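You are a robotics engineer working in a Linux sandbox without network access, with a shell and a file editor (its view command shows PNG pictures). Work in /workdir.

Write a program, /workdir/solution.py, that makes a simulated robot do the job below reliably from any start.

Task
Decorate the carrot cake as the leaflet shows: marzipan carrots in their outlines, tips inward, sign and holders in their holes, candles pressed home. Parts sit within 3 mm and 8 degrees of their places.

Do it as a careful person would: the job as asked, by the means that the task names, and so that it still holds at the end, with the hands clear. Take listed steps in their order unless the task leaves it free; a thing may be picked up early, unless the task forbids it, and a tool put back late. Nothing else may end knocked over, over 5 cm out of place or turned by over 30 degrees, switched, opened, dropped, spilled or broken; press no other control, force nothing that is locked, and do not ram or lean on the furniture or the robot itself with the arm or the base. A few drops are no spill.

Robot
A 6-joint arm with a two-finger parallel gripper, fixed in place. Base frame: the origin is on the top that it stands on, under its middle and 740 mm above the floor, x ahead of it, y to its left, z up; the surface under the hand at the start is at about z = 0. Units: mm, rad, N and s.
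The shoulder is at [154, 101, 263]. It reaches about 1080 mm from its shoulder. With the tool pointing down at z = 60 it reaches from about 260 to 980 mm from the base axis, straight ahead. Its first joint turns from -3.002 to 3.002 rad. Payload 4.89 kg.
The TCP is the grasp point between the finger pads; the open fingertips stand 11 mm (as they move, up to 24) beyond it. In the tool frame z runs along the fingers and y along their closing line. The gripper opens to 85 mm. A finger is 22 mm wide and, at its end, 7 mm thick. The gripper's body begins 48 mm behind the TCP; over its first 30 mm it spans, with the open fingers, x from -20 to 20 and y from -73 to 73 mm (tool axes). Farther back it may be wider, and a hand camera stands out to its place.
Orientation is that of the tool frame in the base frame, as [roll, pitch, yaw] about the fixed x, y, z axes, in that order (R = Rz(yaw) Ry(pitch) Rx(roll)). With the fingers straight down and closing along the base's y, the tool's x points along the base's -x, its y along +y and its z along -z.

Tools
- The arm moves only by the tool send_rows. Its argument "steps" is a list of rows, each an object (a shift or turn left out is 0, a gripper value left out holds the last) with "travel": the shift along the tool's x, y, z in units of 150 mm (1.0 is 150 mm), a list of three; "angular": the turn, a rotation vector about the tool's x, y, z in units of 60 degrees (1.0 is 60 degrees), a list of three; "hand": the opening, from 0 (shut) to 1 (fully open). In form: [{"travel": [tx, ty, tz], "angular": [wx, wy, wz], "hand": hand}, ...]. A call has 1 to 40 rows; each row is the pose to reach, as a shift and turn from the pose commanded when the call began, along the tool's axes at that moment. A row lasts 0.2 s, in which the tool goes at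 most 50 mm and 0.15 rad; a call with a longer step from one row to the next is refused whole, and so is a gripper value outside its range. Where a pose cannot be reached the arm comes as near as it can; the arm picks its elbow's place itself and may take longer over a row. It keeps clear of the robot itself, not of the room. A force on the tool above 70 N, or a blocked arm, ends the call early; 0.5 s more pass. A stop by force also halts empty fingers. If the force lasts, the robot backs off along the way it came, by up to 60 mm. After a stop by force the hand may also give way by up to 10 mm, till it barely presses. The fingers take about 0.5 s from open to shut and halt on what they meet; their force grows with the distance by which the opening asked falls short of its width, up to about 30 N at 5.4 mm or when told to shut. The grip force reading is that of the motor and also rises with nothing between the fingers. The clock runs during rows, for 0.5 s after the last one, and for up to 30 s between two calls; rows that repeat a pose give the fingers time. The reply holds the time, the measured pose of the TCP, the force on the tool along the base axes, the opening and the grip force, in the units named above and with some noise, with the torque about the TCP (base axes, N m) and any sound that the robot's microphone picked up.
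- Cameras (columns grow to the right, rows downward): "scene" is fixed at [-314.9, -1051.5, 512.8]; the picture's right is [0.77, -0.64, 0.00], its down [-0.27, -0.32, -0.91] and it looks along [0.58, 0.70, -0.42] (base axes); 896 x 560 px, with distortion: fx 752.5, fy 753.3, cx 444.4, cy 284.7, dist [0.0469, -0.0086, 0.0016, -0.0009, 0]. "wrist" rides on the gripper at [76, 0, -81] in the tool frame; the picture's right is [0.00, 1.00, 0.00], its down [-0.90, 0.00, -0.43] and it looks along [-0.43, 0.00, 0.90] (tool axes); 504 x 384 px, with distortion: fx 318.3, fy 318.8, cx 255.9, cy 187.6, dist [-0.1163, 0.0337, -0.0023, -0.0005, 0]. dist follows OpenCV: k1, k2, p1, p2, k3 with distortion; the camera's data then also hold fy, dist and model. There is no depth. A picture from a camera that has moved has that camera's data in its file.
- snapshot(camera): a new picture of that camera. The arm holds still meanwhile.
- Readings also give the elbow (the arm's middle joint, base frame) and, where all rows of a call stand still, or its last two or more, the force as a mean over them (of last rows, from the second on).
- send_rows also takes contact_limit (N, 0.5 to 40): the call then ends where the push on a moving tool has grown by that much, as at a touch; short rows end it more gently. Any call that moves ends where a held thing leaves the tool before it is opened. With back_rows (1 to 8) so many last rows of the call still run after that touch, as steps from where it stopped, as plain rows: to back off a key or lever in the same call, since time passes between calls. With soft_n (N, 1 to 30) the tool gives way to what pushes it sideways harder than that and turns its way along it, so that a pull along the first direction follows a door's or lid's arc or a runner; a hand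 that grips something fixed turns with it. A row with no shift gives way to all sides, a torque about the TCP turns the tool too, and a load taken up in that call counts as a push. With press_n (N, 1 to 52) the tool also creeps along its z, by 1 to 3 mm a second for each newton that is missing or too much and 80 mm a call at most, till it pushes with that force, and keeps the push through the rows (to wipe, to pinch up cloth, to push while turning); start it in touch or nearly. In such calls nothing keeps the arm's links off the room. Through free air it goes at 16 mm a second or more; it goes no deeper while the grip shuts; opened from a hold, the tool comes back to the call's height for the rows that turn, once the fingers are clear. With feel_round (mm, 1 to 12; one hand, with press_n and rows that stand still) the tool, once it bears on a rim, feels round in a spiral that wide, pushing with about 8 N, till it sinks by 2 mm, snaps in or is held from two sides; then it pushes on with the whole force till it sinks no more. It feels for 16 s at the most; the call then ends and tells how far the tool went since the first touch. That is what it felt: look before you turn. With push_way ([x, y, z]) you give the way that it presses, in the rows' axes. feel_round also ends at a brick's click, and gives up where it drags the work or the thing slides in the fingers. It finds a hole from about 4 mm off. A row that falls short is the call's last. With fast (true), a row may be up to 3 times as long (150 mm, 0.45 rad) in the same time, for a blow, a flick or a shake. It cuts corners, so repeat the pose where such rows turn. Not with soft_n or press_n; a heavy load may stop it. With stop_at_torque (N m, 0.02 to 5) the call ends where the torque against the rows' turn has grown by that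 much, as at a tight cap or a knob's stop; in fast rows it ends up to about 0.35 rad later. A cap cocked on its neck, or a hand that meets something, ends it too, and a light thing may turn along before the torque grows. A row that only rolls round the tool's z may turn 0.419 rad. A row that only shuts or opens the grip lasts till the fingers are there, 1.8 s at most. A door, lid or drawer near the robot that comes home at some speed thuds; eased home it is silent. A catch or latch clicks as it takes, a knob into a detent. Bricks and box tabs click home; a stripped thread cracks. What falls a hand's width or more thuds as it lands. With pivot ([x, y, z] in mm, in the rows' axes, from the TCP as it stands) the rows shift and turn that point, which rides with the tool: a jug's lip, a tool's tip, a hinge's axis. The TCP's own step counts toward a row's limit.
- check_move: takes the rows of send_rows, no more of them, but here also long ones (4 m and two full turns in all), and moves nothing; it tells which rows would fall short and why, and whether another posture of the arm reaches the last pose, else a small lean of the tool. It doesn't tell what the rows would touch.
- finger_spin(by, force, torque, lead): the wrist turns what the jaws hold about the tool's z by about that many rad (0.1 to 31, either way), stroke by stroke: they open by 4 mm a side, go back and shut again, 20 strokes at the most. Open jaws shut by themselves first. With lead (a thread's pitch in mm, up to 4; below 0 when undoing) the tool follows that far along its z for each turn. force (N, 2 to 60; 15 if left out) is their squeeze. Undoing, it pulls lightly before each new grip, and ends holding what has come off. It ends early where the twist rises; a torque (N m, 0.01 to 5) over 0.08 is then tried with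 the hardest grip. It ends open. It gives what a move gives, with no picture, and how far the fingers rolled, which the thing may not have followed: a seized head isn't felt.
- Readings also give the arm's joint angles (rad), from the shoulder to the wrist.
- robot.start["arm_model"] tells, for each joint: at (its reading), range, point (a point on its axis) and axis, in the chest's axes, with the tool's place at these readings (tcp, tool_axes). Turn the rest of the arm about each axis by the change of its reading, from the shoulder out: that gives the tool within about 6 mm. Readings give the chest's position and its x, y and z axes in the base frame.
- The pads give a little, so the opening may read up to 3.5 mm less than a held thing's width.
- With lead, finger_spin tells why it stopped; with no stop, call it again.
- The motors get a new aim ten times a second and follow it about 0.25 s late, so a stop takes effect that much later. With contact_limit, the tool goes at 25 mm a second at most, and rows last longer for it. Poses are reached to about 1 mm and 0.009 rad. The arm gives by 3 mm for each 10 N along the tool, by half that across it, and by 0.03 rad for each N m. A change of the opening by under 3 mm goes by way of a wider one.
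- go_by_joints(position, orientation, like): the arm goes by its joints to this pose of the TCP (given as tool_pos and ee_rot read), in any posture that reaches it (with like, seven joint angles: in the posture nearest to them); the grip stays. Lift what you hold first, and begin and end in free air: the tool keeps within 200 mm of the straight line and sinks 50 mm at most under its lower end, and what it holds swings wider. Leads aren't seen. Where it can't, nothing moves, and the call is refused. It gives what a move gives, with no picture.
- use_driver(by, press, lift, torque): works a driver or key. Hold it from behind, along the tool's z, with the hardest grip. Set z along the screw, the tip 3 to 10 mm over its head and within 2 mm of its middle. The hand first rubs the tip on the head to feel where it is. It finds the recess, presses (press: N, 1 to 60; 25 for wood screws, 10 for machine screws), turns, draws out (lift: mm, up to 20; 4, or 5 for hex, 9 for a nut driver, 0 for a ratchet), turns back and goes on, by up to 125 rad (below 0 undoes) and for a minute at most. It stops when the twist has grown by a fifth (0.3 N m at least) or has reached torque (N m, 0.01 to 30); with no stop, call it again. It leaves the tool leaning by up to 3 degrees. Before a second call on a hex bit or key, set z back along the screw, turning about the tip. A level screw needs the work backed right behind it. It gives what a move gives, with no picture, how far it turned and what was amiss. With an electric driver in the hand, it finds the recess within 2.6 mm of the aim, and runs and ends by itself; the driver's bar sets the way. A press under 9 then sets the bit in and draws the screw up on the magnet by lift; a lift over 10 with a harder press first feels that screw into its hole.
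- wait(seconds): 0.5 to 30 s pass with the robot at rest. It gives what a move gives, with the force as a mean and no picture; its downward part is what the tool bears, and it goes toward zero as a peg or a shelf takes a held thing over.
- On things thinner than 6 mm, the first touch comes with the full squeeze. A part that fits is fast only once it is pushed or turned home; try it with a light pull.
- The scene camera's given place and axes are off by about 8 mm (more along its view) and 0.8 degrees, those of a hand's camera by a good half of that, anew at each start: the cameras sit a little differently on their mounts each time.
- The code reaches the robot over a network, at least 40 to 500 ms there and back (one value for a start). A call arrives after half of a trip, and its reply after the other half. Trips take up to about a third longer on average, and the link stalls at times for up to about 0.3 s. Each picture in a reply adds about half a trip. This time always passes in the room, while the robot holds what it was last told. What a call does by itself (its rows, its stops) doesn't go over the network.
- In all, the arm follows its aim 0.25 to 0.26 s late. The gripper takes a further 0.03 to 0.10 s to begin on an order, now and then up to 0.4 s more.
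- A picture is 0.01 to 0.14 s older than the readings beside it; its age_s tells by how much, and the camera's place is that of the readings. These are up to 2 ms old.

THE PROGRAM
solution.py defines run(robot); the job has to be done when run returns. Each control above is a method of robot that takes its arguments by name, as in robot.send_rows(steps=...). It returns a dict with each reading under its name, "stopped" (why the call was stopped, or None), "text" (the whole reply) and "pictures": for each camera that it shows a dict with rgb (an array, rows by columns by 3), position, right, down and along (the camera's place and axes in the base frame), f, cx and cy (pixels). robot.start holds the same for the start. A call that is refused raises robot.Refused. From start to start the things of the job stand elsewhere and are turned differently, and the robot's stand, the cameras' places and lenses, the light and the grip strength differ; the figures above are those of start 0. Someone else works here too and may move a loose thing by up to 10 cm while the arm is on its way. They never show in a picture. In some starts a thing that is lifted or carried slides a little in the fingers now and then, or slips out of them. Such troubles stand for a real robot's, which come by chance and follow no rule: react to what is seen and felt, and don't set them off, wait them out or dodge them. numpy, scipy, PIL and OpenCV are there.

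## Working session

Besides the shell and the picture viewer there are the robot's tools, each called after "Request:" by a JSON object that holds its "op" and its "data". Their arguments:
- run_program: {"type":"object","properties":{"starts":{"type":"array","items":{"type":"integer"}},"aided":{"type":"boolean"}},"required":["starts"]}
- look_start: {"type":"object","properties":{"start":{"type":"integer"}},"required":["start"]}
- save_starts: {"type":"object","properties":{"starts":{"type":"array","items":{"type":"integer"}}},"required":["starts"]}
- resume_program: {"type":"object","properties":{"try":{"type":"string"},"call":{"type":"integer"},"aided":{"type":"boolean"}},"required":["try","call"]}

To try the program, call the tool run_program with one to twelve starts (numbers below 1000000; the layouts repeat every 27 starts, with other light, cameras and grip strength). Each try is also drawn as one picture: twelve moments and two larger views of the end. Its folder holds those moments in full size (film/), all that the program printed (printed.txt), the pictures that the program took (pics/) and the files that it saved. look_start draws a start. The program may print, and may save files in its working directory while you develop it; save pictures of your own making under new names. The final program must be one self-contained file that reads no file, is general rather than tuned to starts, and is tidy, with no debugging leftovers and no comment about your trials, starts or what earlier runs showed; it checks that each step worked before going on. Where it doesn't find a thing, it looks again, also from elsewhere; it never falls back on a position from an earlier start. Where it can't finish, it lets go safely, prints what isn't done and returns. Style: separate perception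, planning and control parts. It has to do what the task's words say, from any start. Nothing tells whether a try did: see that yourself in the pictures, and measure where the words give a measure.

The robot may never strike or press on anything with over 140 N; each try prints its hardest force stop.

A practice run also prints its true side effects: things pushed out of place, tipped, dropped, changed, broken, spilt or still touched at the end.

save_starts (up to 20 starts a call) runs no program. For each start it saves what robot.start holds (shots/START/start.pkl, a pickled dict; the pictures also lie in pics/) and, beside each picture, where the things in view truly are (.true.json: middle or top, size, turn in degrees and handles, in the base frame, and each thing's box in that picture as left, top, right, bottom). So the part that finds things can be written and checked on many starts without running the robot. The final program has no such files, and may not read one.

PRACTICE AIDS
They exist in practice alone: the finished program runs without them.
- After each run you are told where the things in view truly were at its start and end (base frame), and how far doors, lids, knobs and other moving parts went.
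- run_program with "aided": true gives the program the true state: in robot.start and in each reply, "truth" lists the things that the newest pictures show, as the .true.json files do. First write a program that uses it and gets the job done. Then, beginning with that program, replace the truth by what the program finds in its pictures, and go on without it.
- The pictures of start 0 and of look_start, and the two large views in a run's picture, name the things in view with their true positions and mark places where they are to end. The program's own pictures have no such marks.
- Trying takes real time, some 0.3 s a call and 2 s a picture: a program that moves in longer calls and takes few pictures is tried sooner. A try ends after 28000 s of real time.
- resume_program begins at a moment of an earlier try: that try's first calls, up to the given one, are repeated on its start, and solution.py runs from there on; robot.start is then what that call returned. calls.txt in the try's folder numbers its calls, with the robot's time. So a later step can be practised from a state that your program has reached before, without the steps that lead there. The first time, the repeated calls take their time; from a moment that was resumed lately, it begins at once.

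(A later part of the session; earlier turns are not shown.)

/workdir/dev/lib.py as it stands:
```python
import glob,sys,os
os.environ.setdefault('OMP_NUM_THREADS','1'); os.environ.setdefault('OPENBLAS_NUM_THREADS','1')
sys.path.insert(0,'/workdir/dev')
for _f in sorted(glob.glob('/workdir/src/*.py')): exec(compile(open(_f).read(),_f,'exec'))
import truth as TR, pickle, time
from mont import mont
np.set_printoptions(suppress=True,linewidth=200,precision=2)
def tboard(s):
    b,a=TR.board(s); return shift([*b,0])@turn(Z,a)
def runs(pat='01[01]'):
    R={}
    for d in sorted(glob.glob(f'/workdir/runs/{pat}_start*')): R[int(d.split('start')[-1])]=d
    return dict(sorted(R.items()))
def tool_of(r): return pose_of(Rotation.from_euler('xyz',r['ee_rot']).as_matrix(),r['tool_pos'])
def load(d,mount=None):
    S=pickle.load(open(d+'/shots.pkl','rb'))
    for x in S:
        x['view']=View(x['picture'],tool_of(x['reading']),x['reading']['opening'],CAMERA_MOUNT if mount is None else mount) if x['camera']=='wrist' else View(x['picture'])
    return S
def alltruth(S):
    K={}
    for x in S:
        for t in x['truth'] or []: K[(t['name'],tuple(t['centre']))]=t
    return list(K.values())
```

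```bash
cd /workdir && cat src/50_scout.py
```

```text
class Pilot:
    """Brings the hand from one place to another."""

    def __init__(self, arm, paths):
        self.arm, self.paths, self.world = arm, paths, paths.world

    @property
    def hand(self):
        held = self.world.held
        return Hand(self.arm.opening) if held is None else Hand(self.arm.opening, carry(held.pose, held.kind.skin))

    def way_to(self, goal, then=(), hand=None, without=None):
        """Rows to a pose, if the robot agrees to them and to going on through some more poses; else None."""
        if self.paths.from_refused(self.paths.kinematics.joints(np.array([goal, *then]))[0]).min() < 0:
            return None
        rows = self.paths.route(self.arm.pose, goal, hand or self.hand, without)
        refused = None if rows is None else self.arm.refusal(rows, then)
        if refused is None:
            return rows
        self.paths.shun(refused)
        return None

    def travel(self, goal, then=()):
        """Goes to a pose if there is a way, and one on through some more poses; tells whether it went."""
        rows = self.way_to(goal, then)
        if rows is not None:
            self.arm.follow(rows)
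        return rows is not None

    def get_ready(self):
        """Brings an arm that stands cramped, stretched or in another posture to where it can set out."""
        for _ in range(3):
            if self.paths.is_roomy(self.arm.joints, self.hand):
                return
            for q in self.paths.way_home(self.arm.joints):
                self.arm.swing(self.paths.kinematics.poses(q), q)
        raise Trouble("the arm does not get out of its posture")

    def get_clear(self):
        """Feels the way out of a tight spot, and up from among the things."""
        for _ in range(6):
            ways = (way for way in self.paths.escapes(self.arm.pose, self.hand)
                    if self.arm.refusal(straight(self.arm.pose, shift(way) @ self.arm.pose, 12)) is None)
            way = next(ways, None)
            if way is None:
                return
            self.arm.feel(way, 5.0, 5.0)


class Scout:
    """Takes the hand's camera round, and keeps what is known of the world up to date."""

    CALIBRATION_VIEWS = ((190, 5), (170, 35), (250, 35), (170, 35), (220, 35))
    SEARCH_ROUNDS = 3

    def __init__(self, pilot):
        self.pilot, self.arm, self.world = pilot, pilot.arm, pilot.world
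        self.mount, self.cast, self.first_view = CAMERA_MOUNT, None, None
        self.cells = grid(*(np.arange(low + 10, high, 20) for low, high in WORK_AREA.T), [0])
        self.looks, self.likeliest = np.zeros(len(self.cells), int), np.array([-40.0, 0, 0])

    def view(self):
        view = self.arm.snapshot(self.mount)
        view.cast = view.cast if self.cast is None else self.cast
        return view

    def look(self, target, distance, **manner):
        """A view of a point, or None if the arm can get to no place from which it shows."""
        hand = self.pilot.hand if self.world.held else Hand(FULL_OPENING)
        for farther in (1, 1.35):
            poses = self.pilot.paths.viewpoints(self.arm.pose, target, distance * farther, hand, self.mount, **manner)
            if any(self.pilot.travel(pose) for pose in islice(poses, 10)):
                if not self.world.held:
                    self.arm.open(FULL_OPENING)
                return self.view()
        return None

    def looks_at(self, target, distance, leans, earlier=(), **manner):
        """Views of a point from different sides."""
        views = []
        for lean in leans:
            views.append(self.look(target, distance, earlier=[*earlier, *views], lean=lean * DEG, **manner))
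            if views[-1] is None:
                raise Trouble("the camera cannot get there")
        return views

    # ---- The board, the cake and the camera's own place

    def get_bearings(self, first_overview):
        self.pilot.get_ready()
        self._find_board(first_overview)
        for _ in range(3):
            views = self._calibrate(self._find_cake())
            if views:
                break
        else:
            raise Trouble("the cake's top does not show clearly")
        self.cast = colour_cast(views, self.world.board)
        for view in views:
            view.cast = self.cast
        self.world.board = fit_board(views, self.world)[0]
        self.world.parts += [Part(kind, self.world.board @ home) for kind in LEAFLET_ORDER for home in kind.homes]
        for view in views:
            self._notice(view)

    def _find_board(self, overview):
        views = [overview]
        for heading in np.array([0, -45, 45, -80, 80]) * DEG:
            self.world.board = find_board(views)
            if self.world.board is not None:
                view = self.look(carry(self.world.board, [-60, 0, 40]), 350, height=200, lean=10 * DEG)
                if view is not None:
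                    view.cast = self.cast = colour_cast([view], self.world.board)
                    self.world.board, count = fit_board([view], self.world)
                    if count > 30:
                        self.first_view = view
                        return
            self.world.board = None
            view = self.look(carry(turn(Z, heading), 500 * X), 440, height=290) or self.arm.overview()
            view.cast = colour_cast([view])
            views = [*(earlier for earlier in views if earlier.tool is not None), view]
        raise Trouble("the board is nowhere to be seen")

    def _find_cake(self):
        """The cake's rough pose, by wide views over the board."""
        for place in ([-60, 0], [-60, 0], [-150, 150], [-150, -150], [20, 180], [20, -180]):
            target = carry(self.world.board, [*place, 40])
            view, self.first_view = self.first_view or self.look(target, 350, height=200), None
            if view is not None:
                cake, score = spot_cake(view, target, 280)
                if score > 0.1:
                    return cake
        raise Trouble("the cake is nowhere to be seen")

    def _calibrate(self, rough):
        """Measures the camera's mount and the cake's pose together; gives the views, or None if they disagree."""
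        self.world.cake, views, marks = rough, [], []
        for distance, lean in self.CALIBRATION_VIEWS:
            view = self.look(rough[:3, 3], distance, earlier=views, lean=lean * DEG, height=115, roll=75 * DEG)
            found = view and cake_alone(view, rough[:3, 3])
            if found:
                views.append(view)
                self.world.cake, marks = found[0], marks + found[1]
        if len(views) < 4:
            return None
        _, cake = calibrate(views, marks, self.world.cake)
        marks = cake_marks(views, cake, (), 3)
        mount, cake = calibrate(views, marks, cake)
        if min(support([some for some in marks if some.view is view], cake) for view in views) < 35:
            return None
        self.mount, self.world.cake = mount, cake
        return views

    def _covers(self, view):
        """Convex shapes that may hide the cake's top."""
        things = [(part.kind, part.pose) for part in self.world.seated()]
        things += [(held.kind, view.tool @ held.pose) for held in [self.world.held] if held]
        return [carry(pose, points) for kind, pose in things for _, points in kind.pieces]

    def _cake_in(self, views, guess, spread):
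        """The cake's pose near a guess, if the views bear one out."""
        move = guess @ inverse(self.world.cake)
        covers = [carry(move, points) for points in self._covers(views[-1])]
        cake, marks = fit_cake(views, Belief(guess, spread, guess), covers)
        return cake if support(marks, cake) > 16 * len(views) else None

    def cake_stayed(self, view):
        """Whether a view shows the cake where it was."""
        cake = self._cake_in([view], self.world.cake, [2, 2, 0.3, 0.003, 0.003, 0.03])
        return cake is not None and np.abs(carry(cake, RINGS) - carry(self.world.cake, RINGS)).max() < 1.0

    def track_cake(self):
        """Measures the cake's pose anew, wherever it is now, and gives the views that show it."""
        guess = self.world.cake
        for _ in range(4):
            views = self.looks_at(guess[:3, 3], 200, (20, 20), height=115)
            cake = self._cake_in(views, guess, [3, 3, 1, 0.01, 0.01, 0.03])
            if cake is None:
                cake = self._cake_in(views, spot_cake(views[-1], guess[:3, 3], 120)[0], [10, 10, 6, 0.1, 0.1, 0.1])
            if cake is not None:
                self.world.move_cake(cake)
                return views
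            guess = self._find_cake()
            self.world.move_cake(guess)
        raise Trouble("the cake's top does not show clearly")

    def _in_place(self, part, pose, score, views):
        """Whether views show a thing in its seat. A white holder on white icing shows by hiding its ring."""
        if part.kind is HOLDER:
            return max(ring_shown(view, self.world.cake, HOLDER_HOLES[part.seat]) for view in views) < 0.5
        return score > 0.42 and self.world.fits_seat(part.kind, pose, part.seat)

    def inspect(self):
        """Looks at everything on the cake; what is not in its place counts as loose again."""
        views, doubtful = self.track_cake(), self.world.seated()
        for more in (True, True, False):
            fits = {part: fit_part(views, part.kind, Belief(part.pose, [2, 2, 2, 0.06, 0.06, 0.08]), self.world)
                    for part in doubtful}
            doubtful = [part for part, fit in fits.items() if not self._in_place(part, *fit, views)]
            if not doubtful:
                return
            if more:
                views = views[-2:] + self.looks_at(doubtful[0].position, 190, (28, 28), views, height=115)
        for part in doubtful:
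            print(f"A {part.kind.name} is not in its place.")
            self.expect(part, fits[part][0], sure=fits[part][1] > 0.42)

    # ---- Loose things

    def _sought(self):
        return [kind for kind in LEAFLET_ORDER
                if sum(part.kind is kind and part.sure for part in self.world.parts) < len(kind.seats)]

    def _notice(self, view, least_score=0.56):
        """Adds the loose things that a view shows, and marks off the ground that it shows."""
        for kind in self._sought():
            for pose, score in spot_parts([view], kind, self.world):
                if score > least_score and all(gap(pose[:3, 3], part.position) > 18 for part in self.world.parts):
                    self.world.parts.append(Part(kind, pose, sure=False))
        points = carry(self.world.board, self.cells + 16 * Z)
        shown = view.read(cv2.erode(view.clear, np.ones((21, 21)), borderValue=0), view.project(points)) > 0.9
        shown &= (np.linalg.norm(view.eye - points, axis=1) < 440) & (angle_between(view.eye - points, Z) < 48 * DEG)
        self.looks += shown & self.world.in_sight(view.eye, points)

    def search(self, kind, count):
        """Looks over the table, least seen parts first, until so many loose things of a kind are known."""
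        points = carry(self.world.board, self.cells + 16 * Z)
        walls = [solid.moved(self.world.cake) for solid in CAKE_SOLIDS[1:2]] + ROBOT_STAND[1:2]
        self.looks[clearance(walls, points[:, None], 1) < 0] = self.SEARCH_ROUNDS
        likely = np.exp(-np.linalg.norm((self.cells - self.likeliest)[:, :2] / [200, 300], axis=1) ** 2)
        apart = np.linalg.norm(self.cells[:, None] - self.cells, axis=-1)
        while len(self.world.loose(kind)) < count and self.looks.min() < self.SEARCH_ROUNDS:
            done = self.looks.min()
            worth = np.exp(-(apart / 130) ** 2) @ (likely * (self.looks == done))
            cell = np.argmax(worth * (self.looks == done))
            view = self.look(points[cell], 320 - 40 * done, height=125, lean=(8 + 12 * done) * DEG)
            if view is not None:
                self._notice(view, 0.56 - 0.08 * done)
            self.looks[(apart[cell] < 65) & (self.looks == done)] += 1

    def expect(self, part, pose, sure=False):
        """Takes note that a thing is loose, and about here."""
        self.world.parts = [other for other in self.world.parts if other is not part]
        self.world.parts.append(replace(part, pose=pose, seat=None, sure=sure))
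        self.looks[:], self.likeliest = 0, carry(inverse(self.world.board), pose[:3, 3])

    def examine(self, part):
        """Measures a loose thing and its neighbours from close by; gives the views, or None if it is gone."""
        tall = part.position[2] - self.world.ground(part.position) > 15
        views = self.looks_at(part.position, 190, (40, 40) if tall and part.kind is not HOLDER else (20, 20), height=55)
        middle = part.position.copy()
        for kind in {part.kind, CARROT, HOLDER}:
            fits = [fit_part(views, kind, Belief(known.pose, [3, 3, 2, 0.1, 0.1, 0.1]), self.world)
                    for known in self.world.near(kind, middle, 15) if known.sure and known.seat is None]
            fits = [settled(views, kind, *fit, self.world) for fit in fits]
            if kind is not part.kind or not fits or fits[0][1] < 0.6 or kind in (CARROT, HOLDER):
                fits += spot_parts(views, kind, self.world, middle, 110 if kind is part.kind else 65)
            self._merge(kind, fits, part)
        if part.kind is CARROT:
            part.pose = right_way_up(views, part.pose, self.world)[0]
        return views if part in self.world.parts else None

    def _merge(self, kind, fits, examined):
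        """Brings the known things of a kind into line with fresh fits."""
        white_on_white = kind is examined.kind is HOLDER and self.world.on_cake(examined)
        confirmed, least_score = [], 0.36 if white_on_white else 0.48
        for pose, score in sorted(fits, key=lambda fit: -fit[1]):
            if score > least_score and all(gap(pose[:3, 3], other.position) > 12 for other in confirmed):
                known = [part for part in self.world.near(kind, pose[:3, 3], 25) if part not in confirmed]
                if not known:
                    known = [Part(kind, pose, sure=False)]
                    self.world.parts += known
                if known[0].seat is None:
                    known[0].pose = upright_frame(kind, pose)
                    known[0].sure |= known[0] is examined
                confirmed.append(known[0])
        if examined.kind is kind and examined not in confirmed:
            self.world.parts.remove(examined)
            if examined.sure:
                self.looks[:], self.likeliest = 0, carry(inverse(self.world.board), examined.position)

    def _turn_of(self, part):
        """Sorts loose things: those on the cake first, those that gave trouble last, else by distance."""
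        return part.failures - 2 * self.world.on_cake(part), gap(part.position, self.arm.pose[:3, 3])

    def find(self, kind, latest=False):
        """A loose thing of a kind, or the one that was let go last, freshly measured; and the views of it."""
        count = len(self.world.loose(kind)) if latest else 1
        for _ in range(12):
            self.search(kind, count)
            loose = self.world.loose(kind)
            if not loose:
                break
            part = loose[-1] if latest else min(loose, key=self._turn_of)
            part.failures += 1
            views = self.examine(part)
            if views:
                part.failures -= 1
                return part, views
        raise Missing(f"no further {kind.name} is to be seen")

    def confirm(self, part, views):
        """Refines a thing's pose by a view from where the hand is, and makes sure that it is still there."""
        view = self.view()
        pose, score = fit_part([*views, view], part.kind, Belief(part.pose, [1, 1, 1, 0.05, 0.05, 0.05]),
                               self.world, (1.5, 1))
        fits = agreement([view], part.kind, pose, self.world)
        if len(fits) > 20 and fits.mean() < 0.3:
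            raise Trouble(f"the {part.kind.name} is no longer where it was")
        pose = settled([*views, view], part.kind, pose, score, self.world)[0]
        part.pose = nearest_spin(part.kind, pose, part.pose)
```

```bash
cd /workdir && cat src/60_hands.py; cat dev/rec.py dev/ev.sh dev/build.py
```

```text
class Hands:
    """Takes things, and puts them on the cake or down on open ground."""

    # Where to feel for a hole; a thing that slides between the pads does so along the first axis.
    PROBES = [(0, 0), (2.2, 0), (-2.2, 0), (0, 1.8), (0, -1.8), *product((4.5, -4.5, 7, -7, 9.5, -9.5), [0])]

    def __init__(self, scout, grasps):
        self.scout, self.grasps, self.places = scout, grasps, grasps.places
        self.pilot, self.arm, self.world = scout.pilot, scout.arm, scout.world

    def pinch(self, part, pick, views):
        """Takes hold of a thing; tells False, without having touched it, if the arm cannot go all the way."""
        arm, pad = self.arm, fingertip(pick.grip.width) * Z
        tool, halfway, far = backed(part.pose @ pick.grasp, [0, STAND_OFF / 2, STAND_OFF])
        leaving = backed(shift(self.grasps.way_out(part)) @ tool, [0, 25, 50])
        over, *onward = pick.put.course(pick.held)
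        laden = Hand(pick.grip.width, carry(pick.held, part.kind.skin))
        arm.open(min(pick.opening, arm.order))
        if not self.pilot.travel(far, [halfway, tool, *leaving]) or self.pilot.way_to(over, onward, laden, part) is None:
            return False
        arm.open(pick.opening)
        self.scout.confirm(part, views)
        tool, far = backed(part.pose @ pick.grasp, [0, STAND_OFF])
        part.tried += (tool,)
        if not (self._come_in(tool, pad) and self._shut_on(pick.grip)):
            arm.open(pick.opening)
            arm.glide(far)
            raise Trouble(f"the fingers did not get hold of the {part.kind.name}")
        miss = carry(inverse(arm.pose) @ tool, pad) - pad
        self.world.parts.remove(part)
        self.world.held = replace(part, pose=shift(miss * [1, 0, 1]) @ pick.held)
        return True

    def shove(self, part, shove):
        """Shoves a thing with the shut fingers; tells False, without having moved, if the arm cannot go that way."""
        arm, far = self.arm, backed(shove.start, [STAND_OFF])[0]
        onward = [shove.start, *backed(shift(shove.stroke) @ shove.start, [0, STAND_OFF])]
        arm.open(0)
        if not self.pilot.travel(far, then=onward):
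            return False
        part.tried += (shove.start,)
        if self._come_in(shove.start, fingertip(0) * Z):
            for _ in range(4):
                left = shove.stroke - (arm.pose - shove.start)[:3, 3]
                if np.linalg.norm(left) < 5 or not arm.feel(left, 6.0, 2.5):
                    break
            self.scout.expect(part, shift(shove.way) @ part.pose)
        self._back_off()
        return True

    def _come_in(self, tool, point):
        """Comes along the tool's axis to a pose, and tells whether nothing was in the way."""
        near, far = backed(tool, [12, STAND_OFF])
        self.arm.glide(far)
        return self._reach(near, point, 5.0) and self._reach(tool, point, 2.0)

    def _reach(self, goal, point, stride):
        """Feels the way to a pose, and tells whether nothing was in the way."""
        if self.arm.feel(carry(goal, point) - carry(self.arm.pose, point), 4.0, stride):
            return gap(carry(goal, point), carry(self.arm.pose, point)) < 1.5
        self.arm.settle(goal, point)
        return True

    def _shut_on(self, grip):
        self.arm.squeeze(grip.width)
        return self.arm.holding and -4 < self.arm.opening - grip.width < 3

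    def lift(self, part):
        lifted = shift(self.grasps.way_out(part)) @ self.arm.pose
        self.arm.glide(lifted, 4.0)
        self.arm.glide(backed(lifted, [50])[0])

    def _puts(self, goals):
        return islice(self.places.puts(self.world.held.pose, self.arm.opening, goals, self.arm.pose, self.world.solids()), 30)

    def _hover(self, puts):
        """Brings the held thing over the first of some puts that the arm can get to, and gives that."""
        for put in puts:
            over, *onward = put.course(self.world.held.pose)
            if self.pilot.travel(over, onward):
                self.arm.glide(over)
                return put
        raise Trouble(f"the hand cannot bring the {self.world.held.kind.name} there")

    def _let_go(self):
        """Opens the fingers, and gives the thing that they held."""
        self.arm.open(min(self.arm.opening + 1 + LET_GO, FULL_OPENING))
        part, self.world.held = self.world.held, None
        return part

    def _back_off(self):
        self.arm.glide(backed(self.arm.pose, [25])[0], 5.0)
        self.arm.glide(backed(self.arm.pose, [STAND_OFF - 25])[0])

    def _push_in(self, way):
        """Pushes the held thing along a way into its hole, giving way to the hole's sides."""
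        self.arm.heard = ""
        self.arm.feel(way, 8.0, soft_n=1.5)
        if self.world.held.kind is CANDLE and self.arm.holding and "snap" not in self.arm.heard:
            self.arm.feel(4 * unit(way), 14.0, soft_n=1.5)

    def _lower(self, put, probe):
        """Lowers the held thing into its seat, and tells whether it got there; if not, it lifts it again."""
        arm, held, up = self.arm, self.world.held, put.pose[:3, 2]
        foot = carry(held.pose, held.kind.skin[:, 2].min() * Z)
        beside = unit(np.cross(up, arm.pose[:3, 1]))
        tool = shift(probe[0] * beside + probe[1] * np.cross(up, beside)) @ put.pose @ inverse(held.pose)
        rise, over = max(held.kind.depth - put.drop, 0) + 6, arm.pose
        arm.feel(carry(shift(rise * up) @ tool, foot) - carry(arm.pose, foot), 4.0, 4.0)
        arm.settle(shift(rise * up) @ tool, foot)
        way = -(rise + (0.3 if put.drop else 2.5)) * up
        if held.kind.depth:
            self._push_in(way)
        else:
            arm.feel(way, 3.0)
        if not arm.holding:
            raise Trouble(f"the {held.kind.name} has left the fingers")
        short = (carry(arm.pose, foot) - carry(tool, foot)) @ up
        enough = 0.5 * (held.kind.depth - put.drop) - 1.4 if held.kind.depth else 7
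        if "snap" in arm.heard if held.kind is CANDLE else short < enough:
            return True
        arm.glide(shift((rise - short) * up) @ arm.pose, 4.0)
        arm.glide(over)
        return False

    def _leave_in(self, seat):
        part = self._let_go()
        self.world.put_in(part, seat)
        self.world.parts.append(part)
        self._back_off()

    def seat(self, put):
        """Puts the held thing into a free place on the cake, as planned unless something has moved."""
        held, puts, probes, tracked, slides = self.world.held, [put], list(self.PROBES), False, 0
        while probes and slides < 4:
            put = self._hover(chain(puts, self._puts(self.places.seats(held.kind))))
            view, puts = self.scout.view(), [put]
            seen = held_as_seen(view, held.kind, held.pose)
            if seen is not held.pose:
                print(f"The {held.kind.name} has slid in the fingers.")
                held.pose, puts, probes, slides = seen, [], list(self.PROBES), slides + 1
            elif not tracked and not self.scout.cake_stayed(view):
                cake, tracked = self.world.cake, True
                self.scout.track_cake()
                puts = [put.moved(self.world.cake @ inverse(cake))] * bool(alike(cake, self.world.cake, 2, 2 * DEG))
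            elif self._lower(put, probes.pop(0)):
                return self._leave_in(put.seat)
        raise Trouble(f"the {held.kind.name} does not go into its place")

    def press(self, seat):
        """Pushes the held thing, which stands in its hole already, home."""
        held, up = self.world.held, self.world.cake[:3, 2]
        proud = (carry(self.arm.pose, held.position) - carry(self.world.cake, held.kind.seats[seat][:3, 3])) @ up
        self._push_in(-(proud + 2.5) * up)
        self._leave_in(seat)

    def _bench_puts(self):
        held = self.world.held
        spots = self.places.open_ground(held.kind, self.arm.pose[:3, 3] * [1, 1, 0])
        yield from self._puts(self.places.benches(held.kind, self.arm.opening, inverse(held.pose), spots))

    def set_down(self, *planned):
        """Puts the held thing down on open ground."""
        put = self._hover(chain(planned, self._bench_puts()))
        self.arm.feel((put.course(self.world.held.pose)[1] - self.arm.pose)[:3, 3], 2.5, 1.5)
        self._release()

    def _release(self):
        part = self._let_go()
        self._expect_below(part)
        self._back_off()

    def _expect_below(self, part):
        """Takes note that a thing has left the hand."""
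        pose = self.arm.pose @ part.pose
        pose[2, 3] = self.world.ground(pose[:3, 3]) + 8
        self.scout.expect(part, pose)

    def recover(self):
        """Leaves the hand empty and clear of things after a mishap; gives the thing that it has dropped, if any."""
        for step in (self.pilot.get_clear, self.set_down, self.pilot.get_clear, self.set_down, self._drop_gently):
            with suppress(Trouble):
                if self.world.held and self.arm.holding:
                    step()
        dropped, self.world.held = self.world.held, None
        if dropped:
            self._expect_below(dropped)
        with suppress(Trouble):
            self.pilot.get_clear()
        return dropped

    def _drop_gently(self):
        self.arm.feel(-self.pilot.hand.lowest(self.arm.pose) * Z, 3.0, 3.0)
        self._release()


# ======================================================================================
# The job
# ======================================================================================


class Job:
    """Fills the places on the cake, sort by sort."""

    MOST_STEPS_IN_VAIN = 20

    def __init__(self, robot):
        self.world = World()
        paths = Paths(Kinematics(robot.start), self.world)
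        self.grasps = Grasps(Places(paths))
        self.scout = Scout(Pilot(Arm(robot), paths))
        self.hands = Hands(self.scout, self.grasps)
        self.overview = View(robot.start["pictures"]["scene"])
        self.checked, self.dropped = True, None

    def _pinch(self, part, views, picks):
        """The first of some picks by which the hand has taken a thing, or None."""
        return next((pick for pick in islice(picks, 30) if self.hands.pinch(part, pick, views)), None)

    def _to_cake(self, part, views, least_hold):
        seat = self.world.seat_under(part)
        pick = self._pinch(part, views, self.grasps.for_seats(part, least_hold))
        if pick:
            self.checked = False
            if seat is None:
                self.hands.lift(part)
                self.hands.seat(pick.put)
            else:
                self.hands.press(seat)
        return bool(pick)

    def _to_open_ground(self, part, views, least_hold):
        pick = self._pinch(part, views, self.grasps.for_benches(part, least_hold))
        if pick:
            self.world.held.failures -= 1
            self.hands.lift(part)
            self.hands.set_down(pick.put)
        return bool(pick)

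    def _shove(self, part):
        return any(self.hands.shove(part, shove) for shove in self.grasps.shoves(part))

    def _advance(self, part, views):
        """Seats a thing, or moves it so that it can be seated later."""
        part.failures += 1
        self.checked &= not self.world.on_cake(part)
        if not (self._to_cake(part, views, FIRM)
                or self.grasps.lies_well(part) and self._to_cake(part, views, WEAK)
                or self._to_open_ground(part, views, FIRM)
                or self._shove(part)
                or self._to_cake(part, views, WEAK)
                or self._to_open_ground(part, views, WEAK)):
            part.tried = ()
            raise Trouble(f"the hand cannot get at a {part.kind.name}")

    def _step(self):
        """Sees first to a thing that was dropped, then to checking the cake, then to the leaflet's next thing."""
        dropped, self.dropped = self.dropped, None
        if dropped:
            part, views = self.scout.find(dropped.kind, latest=True)
            if self.world.on_cake(part):
                self._advance(part, views)
        elif not self.checked:
            self.scout.inspect()
            self.checked = True
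        else:
            self._advance(*self.scout.find(self.world.lacking()[0]))

    def work(self):
        self.scout.get_bearings(self.overview)
        for kind in (CARROT, HOLDER):
            self.scout.search(kind, len(kind.seats))
        fewest, steps_in_vain = len(self.world.lacking()), 0
        while self.world.lacking() or not self.checked:
            try:
                self._step()
            except Trouble as trouble:
                print(f"Trying again: {trouble}.")
                self.checked &= self.world.held is None
                self.dropped = self.hands.recover()
            steps_in_vain += 1
            if self.checked and len(self.world.lacking()) < fewest:
                fewest, steps_in_vain = len(self.world.lacking()), 0
            if steps_in_vain > self.MOST_STEPS_IN_VAIN:
                raise Trouble("it has taken too many tries")


def run(robot):
    job = Job(robot)
    try:
        job.work()
        print("The cake is decorated.")
    except (Trouble, Missing) as trouble:
        job.hands.recover()
        left = ", ".join(kind.name for kind in job.world.lacking())
        print(f"Stopped: {trouble}. Not on the cake: {left or 'nothing, but the last check is missing'}.")
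import pickle,time,traceback,builtins
np.set_printoptions(suppress=True,linewidth=200,precision=1)
_f=open('log.txt','w')
def log(*a): _f.write(' '.join(map(str,a))+'\n'); _f.flush()
def print(*a): log('PRINT',*a); (str(a[0]).startswith(('Stopped','The cake')) and builtins.print(*a))
STOP_AT=None; MAX_REAL=6000; MAX_SHOTS=330; MAX_CPU=750
class Abort(Exception): pass
class Rec:
    """records calls"""
    def __init__(s,r): s.r=r; s.start=r.start; s.Refused=r.Refused; s.last=r.start; s.shots=[]; s.tag=''; s.truth=r.start.get('truth'); s.n=0; s.t0=time.time(); s.job=None
    def guard(s):
        if time.time()-s.t0>MAX_REAL or len(s.shots)>MAX_SHOTS or time.process_time()>MAX_CPU: raise Abort('too long')
    def _note(s,name,L,extra=''):
        s.guard()
        s.last=L; s.n+=1
        more=[l for l in L['text'].split('\n') if l.split(':')[0] not in('clock','tool_pos','ee_rot','force','ft_torque','opening','grasp_force','joint angles','elbow','chest position','chest axes',"joints allow a turn about the tool's z of")]
        log(f"   #{s.n} t={L['clock']}",name,extra,L['tool_pos'],np.degrees(L['ee_rot']).round(),'F',L['force'],'o',L['opening'],L['grasp_force'],('STOP '+str(L['stopped'])) if L['stopped'] else '',more or '')
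        return L
    def send_rows(s,steps,**k): return s._note('rows',s.r.send_rows(steps=steps,**k),f'{len(steps)} {k or ""}')
    def go_by_joints(s,**k):
        try: r=s._note('joints',s.r.go_by_joints(**k),str(np.degrees(k['like'])))
        except s.Refused as e: log('JOINTS REFUSED',e,np.degrees(k['like'])); raise
        log('JOINTS',np.degrees(r['joint angles'])); return r
    def wait(s,**k): return s._note('wait',s.r.wait(**k))
    def check_move(s,**k):
        r=s.r.check_move(**k); s.n+=1
        if 'fall short' in r['text']: log(f'   #{s.n} check REFUSED',r['text'][:200])
        return r
    def snapshot(s,camera):
        s.guard()
        r=s.r.snapshot(camera=camera); s.truth=r.get('truth'); s.n+=1; w=s.job.world; pk=lambda p:p and (p.kind.name,p.pose.copy(),p.seat,p.sure)
        tag=[f.name for f in traceback.extract_stack() if f.name in('_find_board','_find_cake','_calibrate','search','examine','confirm','track_cake','inspect','seat','set_down','pinch')]
        s.shots.append(dict(tag='/'.join(tag),n=s.n,camera=camera,picture=r['pictures'][camera],truth=s.truth,reading={k:v for k,v in s.last.items() if k not in('pictures','truth')},
            board=w.board,cake=w.cake,parts=[pk(p) for p in w.parts],held=pk(w.held),mount=s.job.scout.mount,cast=s.job.scout.cast))
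        log(f'   #{s.n} snap',len(s.shots)-1,camera,s.shots[-1]['tag']); return r
    def save(s): pickle.dump(s.shots,open('shots.pkl','wb')); log('real',round(time.time()-s.t0),'cpu',round(time.process_time()),'shots',len(s.shots),'clock',s.last['clock'])
NAMES={'carrot':('marzipan carrot',[-5,0,0]),'holder':('candle holder',[0,0,-9.5]),'sign':('birthday sign',[0,0,-20]),'candle':('birthday candle',[0,0,0])}
def vs_truth(kind,pose):
    if not R.truth: return ''
    name,mid=NAMES[kind.name]; c=carry(pose,mid); T=[t for t in R.truth if t['name']==name]
    if not T: return 'truth none'
    t=min(T,key=lambda t:gap(t['centre'],c)); return f"err {c-t['centre']} ttilt {t['tilt']} tyaw {t['yaw']}"
def desc(kind,pose):
    ax=pose[:3,2 if kind.round else 0]
    return f"{kind.name} {pose[:3,3]} tilt {np.degrees(angle_between(pose[:3,2],Z)):.0f} {('textup' if pose[2,0]<-0.5 else 'textdown' if pose[2,0]>0.5 else '') if kind is SIGN else ''} yaw {np.degrees(np.arctan2(ax[1],ax[0])):.0f} {vs_truth(kind,pose)}"
def delta(a,b): E=inverse(a)@b; return f"{E[:3,3]} {np.degrees(rotation_vector(E))}"
def lean(T): return '%d%s'%(np.degrees(angle_between(T[:3,2],-Z)),'^' if T[2,0]>0.1 else 'v' if T[2,0]<-0.1 else '')
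def wrap(cls,name,after=None,before=None):
    f=getattr(cls,name)
    def g(self,*a,**k):
        if before: before(self,*a,**k)
        r=f(self,*a,**k)
        if after: after(self,r,*a,**k)
        return r
    setattr(cls,name,g)
def _bear(s,r,*a):
    log('BEARINGS mount',delta(CAMERA_MOUNT,s.mount),'cake',s.world.cake[:3,3],np.degrees(rotation_vector(s.world.cake)),'board',s.world.board[:2,3],[t for t in R.truth or [] if 'cake' in t['name']][:1] and [(t['centre'],t['yaw']) for t in R.truth if 'cake' in t['name']])
wrap(Scout,'get_bearings',_bear)
wrap(Scout,'examine',lambda s,r,p:log('EXAMINE',desc(p.kind,p.pose) if r else f'{p.kind.name} {p.position} GONE'))
wrap(Scout,'confirm',lambda s,r,p,v:log('CONFIRM',desc(p.kind,p.pose)))
wrap(Scout,'cake_stayed',lambda s,r,v:r or log('CAKE NOT CONFIRMED'))
wrap(World,'move_cake',before=lambda s,p:log('CAKE',delta(s.cake,p)))
def _take(s,r,part,pick,views):
    g=pick.grip; c=carry(pick.held,g.frame[:3,3]); sk=np.degrees(np.linalg.norm(rotation_vector(pick.grasp@pick.held)))
    if r: log('TOOK',part.kind.name,'grip',part.kind.grips.index(g),f'o{pick.opening:.0f}>{s.arm.opening:.1f}',lean(s.arm.pose),f'pad({c[0]:.0f},{fingertip(g.width)-c[2]:.0f})',f'skew{sk:.0f}'*int(sk>1),'bench'*int(pick.put.seat<0))
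    else: log('NOWAY')
wrap(Hands,'pinch',after=_take)
wrap(Hands,'shove',after=lambda s,r,part,sh:log('SHOVE',r,sh.way,lean(sh.start)))
wrap(Hands,'_hover',lambda s,r,g:log('HOVER',r.seat,'d%.0f'%r.drop,lean(s.arm.pose),'pt%.0f'%np.degrees(angle_between(r.pose[:3,2],Z))))
wrap(Hands,'_lower',lambda s,r,put,probe:log('LOWERED',r,probe if np.any(probe) else '',s.arm.heard))
def _inp(s,r,part,pose,score,views): log('  SEATED' if r else 'DOUBT',part.kind.name,part.seat,'%.2f'%score,delta(s.world.cake@part.kind.seats[part.seat],nearest_spin(part.kind,pose,s.world.cake)),vs_truth(part.kind,pose))
wrap(Scout,'_in_place',_inp)
wrap(Hands,'press',before=lambda s,seat:log('PRESS',seat))
def _adv(s,part,views):
    kind=part.kind
    log('ADVANCE',kind.name,'cpu',round(time.process_time()),'clock',R.last['clock'])
    if kind.name==STOP_AT: raise Abort('stop at')
wrap(Job,'_advance',before=_adv)
wrap(Scout,'find',before=lambda s,k,latest=False:log('FIND','!'*latest))
_run=run; _init=Job.__init__
def _ji(s,r): R.job=s; _init(s,r)
Job.__init__=_ji
def run(robot):
    global R
    R=Rec(robot)
    try: _run(R)
    except Abort as a: log('ABORT',a); builtins.print('ABORT',a)
    except Exception: log(traceback.format_exc()); builtins.print('CRASHED')
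    if R.job.world.cake is not None: log('FINALCAKE',R.job.world.cake.round(4).tolist())
    R.save()
#!/bin/bash
# ev.sh run [from] [count] [width]: events of a run, compact
grep -vE '^   #|SEATED|^CAKE \[|^CONFIRM|^FINALCAKE|^BEARINGS' /workdir/runs/$1/log.txt | sed -E 's/ +/ /g; s/\[ /\[/g; s/ \]/\]/g; s/Trying again: //; s/ttilt/tt/; s/tyaw/ty/; s/ADVANCE ([a-z]+) cpu ([0-9]+) clock ([0-9]+)[.0-9]*/c\2/; s/EXAMINE/EX/; s/LOWERED/LOW/; s/CAKE NOT CONFIRMED/CAKE?/' | cut -c1-150 | awk '/^(c[0-9]|TOOK|HOVER|LOW|EX|NOWAY|SHOVE|CAKE|PRESS)/{printf " | %s",$0; next}{printf "\n%s",$0}' | tail -n +${2:-1} | head -n ${3:-30} | cut -c1-${4:-260}; echo
import glob,sys
src=''.join(open(f).read() for f in sorted(glob.glob('/workdir/src/*.py')))
for f in sys.argv[1:]: src+='\n\n'+open(f).read()
open('/workdir/solution.py','w').write(src)
compile(src,'solution.py','exec'); print(len(src.splitlines()),'lines')
```

```bash
cd /workdir && cat dev/t_roll4.py dev/e6.py dev/ed.py dev/t_exam.py | head -120; ls runs | tail -30 | tr '\n' ' '
```

```text
from t_roll1 import *
import collections
T=0;n=0
for d in sorted(glob.glob('runs/015*')+glob.glob('runs/017*')+glob.glob('runs/025*')):
    run=d[5:]; S=shots(run); seen=set(); i=0; out=[]
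    while i<len(S)-1:
        a,b=S[i],S[i+1]
        if not(a['tag'].endswith('examine') and b['tag'].endswith('examine')): i+=1; continue
        i+=2; V=[a['view'],b['view']]; w=world_of(b)
        for t in b['truth']:
            c=np.array(t['centre']); key=(tuple(c),t['tilt'])
            if t['name']!='marzipan carrot' or key in seen or c[2]>40 or max(abs(gap(v.eye,c)-190) for v in V)>14 or max(np.abs(v.project(c)-v.centre).max() for v in V)>110: continue
            seen.add(key); F=spot_parts(V,CARROT,w,c,40)
            if not F: out.append(f"t{t['tilt']} NONE"); continue
            p,sc=min(F,key=lambda f:gap(carry(f[0],[-5,0,0]),c)); t0=time.process_time(); q,s2=right_way_up(V,p,w); T+=time.process_time()-t0; n+=1
            e=carry(q,[-5,0,0])-c; tl=lambda p:np.degrees(angle_between(p[:3,2],Z))
            if abs(e).max()>1.3 or abs(tl(q)-t['tilt'])>8 or abs(tl(p)-tl(q))>15: out.append(f"#{i-2} t{t['tilt']}>{tl(p):.0f}>{tl(q):.0f} {sc:.2f} {s2:.2f} ({e[0]:.1f},{e[1]:.1f},{e[2]:.1f})")
    print(run,len(seen),' | '.join(out),flush=True)
print(T/n)
def _stop(s,*a): raise Abort('ready')
_sw=Arm.swing
def _sw2(s,p,q):
    _sw(s,p,q); R.r.snapshot(camera='wrist'); R.r.snapshot(camera='scene')
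Arm.swing=_sw2
Scout._find_board=_stop
def sub(p,*pairs):
    s=open(p).read()
    for a,b in pairs:
        assert s.count(a)>=1,(p,a); s=s.replace(a,b)
    open(p,'w').write(s)
def between(p,a,b,new):
    s=open(p).read(); i=s.index(a); j=s.index(b,i) if b else len(s); open(p,'w').write(s[:i]+new+s[j:])
from lib import *
KK={k.name:k for k in LEAFLET_ORDER}; NAMES={'carrot':('marzipan carrot',[-5,0,0]),'holder':('candle holder',[0,0,-9.5])}
def shots(run):
    S=pickle.load(open(f'runs/{run}/shots.pkl','rb'))
    for x in S:
        if x['camera']=='wrist':
            x['view']=View(x['picture'],tool_of(x['reading']),x['reading']['opening'],x['mount'])
            if x['cast'] is not None: x['view'].cast=x['cast']
    return S
def world_of(x): return World(x['board'],x['cake'],[Part(KK[n],p,s,u) for n,p,s,u in x['parts']])
if __name__=='__main__':
  for run in sys.argv[1:]:
    S=shots(run); seen=set(); i=0; out=[]
    while i<len(S)-1:
        a,b=S[i],S[i+1]
        if not(a['tag'].endswith('examine') and b['tag'].endswith('examine')): i+=1; continue
        i+=2; V=[a['view'],b['view']]; w=world_of(b)
        for kn,(tn,mid) in NAMES.items():
          for t in b['truth']:
            c=np.array(t['centre']); key=(tuple(c),t['tilt'])
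            if t['name']!=tn or key in seen or c[2]>40 or max(abs(gap(v.eye,c)-190) for v in V)>14 or max(np.abs(v.project(c)-v.centre).max() for v in V)>110: continue
            seen.add(key); K=KK[kn]; F=spot_parts(V,K,w,c,40)
            if not F: out.append(f"{kn[0]} t{t['tilt']} NONE"); continue
            p,sc=min(F,key=lambda f:gap(carry(f[0],mid),c)); e=carry(p,mid)-c; tilt=np.degrees(angle_between(p[:3,2],Z))
            if abs(e).max()>1 or abs(tilt-t['tilt'])>4 or t['tilt'] not in(0,1,90,92,180): out.append(f"{kn[0]} t{t['tilt']}>{tilt:.0f} {sc:.2f} ({e[0]:.1f},{e[1]:.1f},{e[2]:.1f})")
    print(run,len(seen),' | '.join(out),flush=True)
015_start8 015_start9 016_start26 017_start18 017_start19 017_start5 017_start8 018_start0 018_start28 018_start30 018_start31 019_start0 019_start28 019_start30 019_start31 020_start27 020_start30 020_start31 020_start34 025_start34 025_start41 025_start43 025_start47 025_start53 025_start62 027_start101 027_start137 027_start47 028_start101 028_start128 
```

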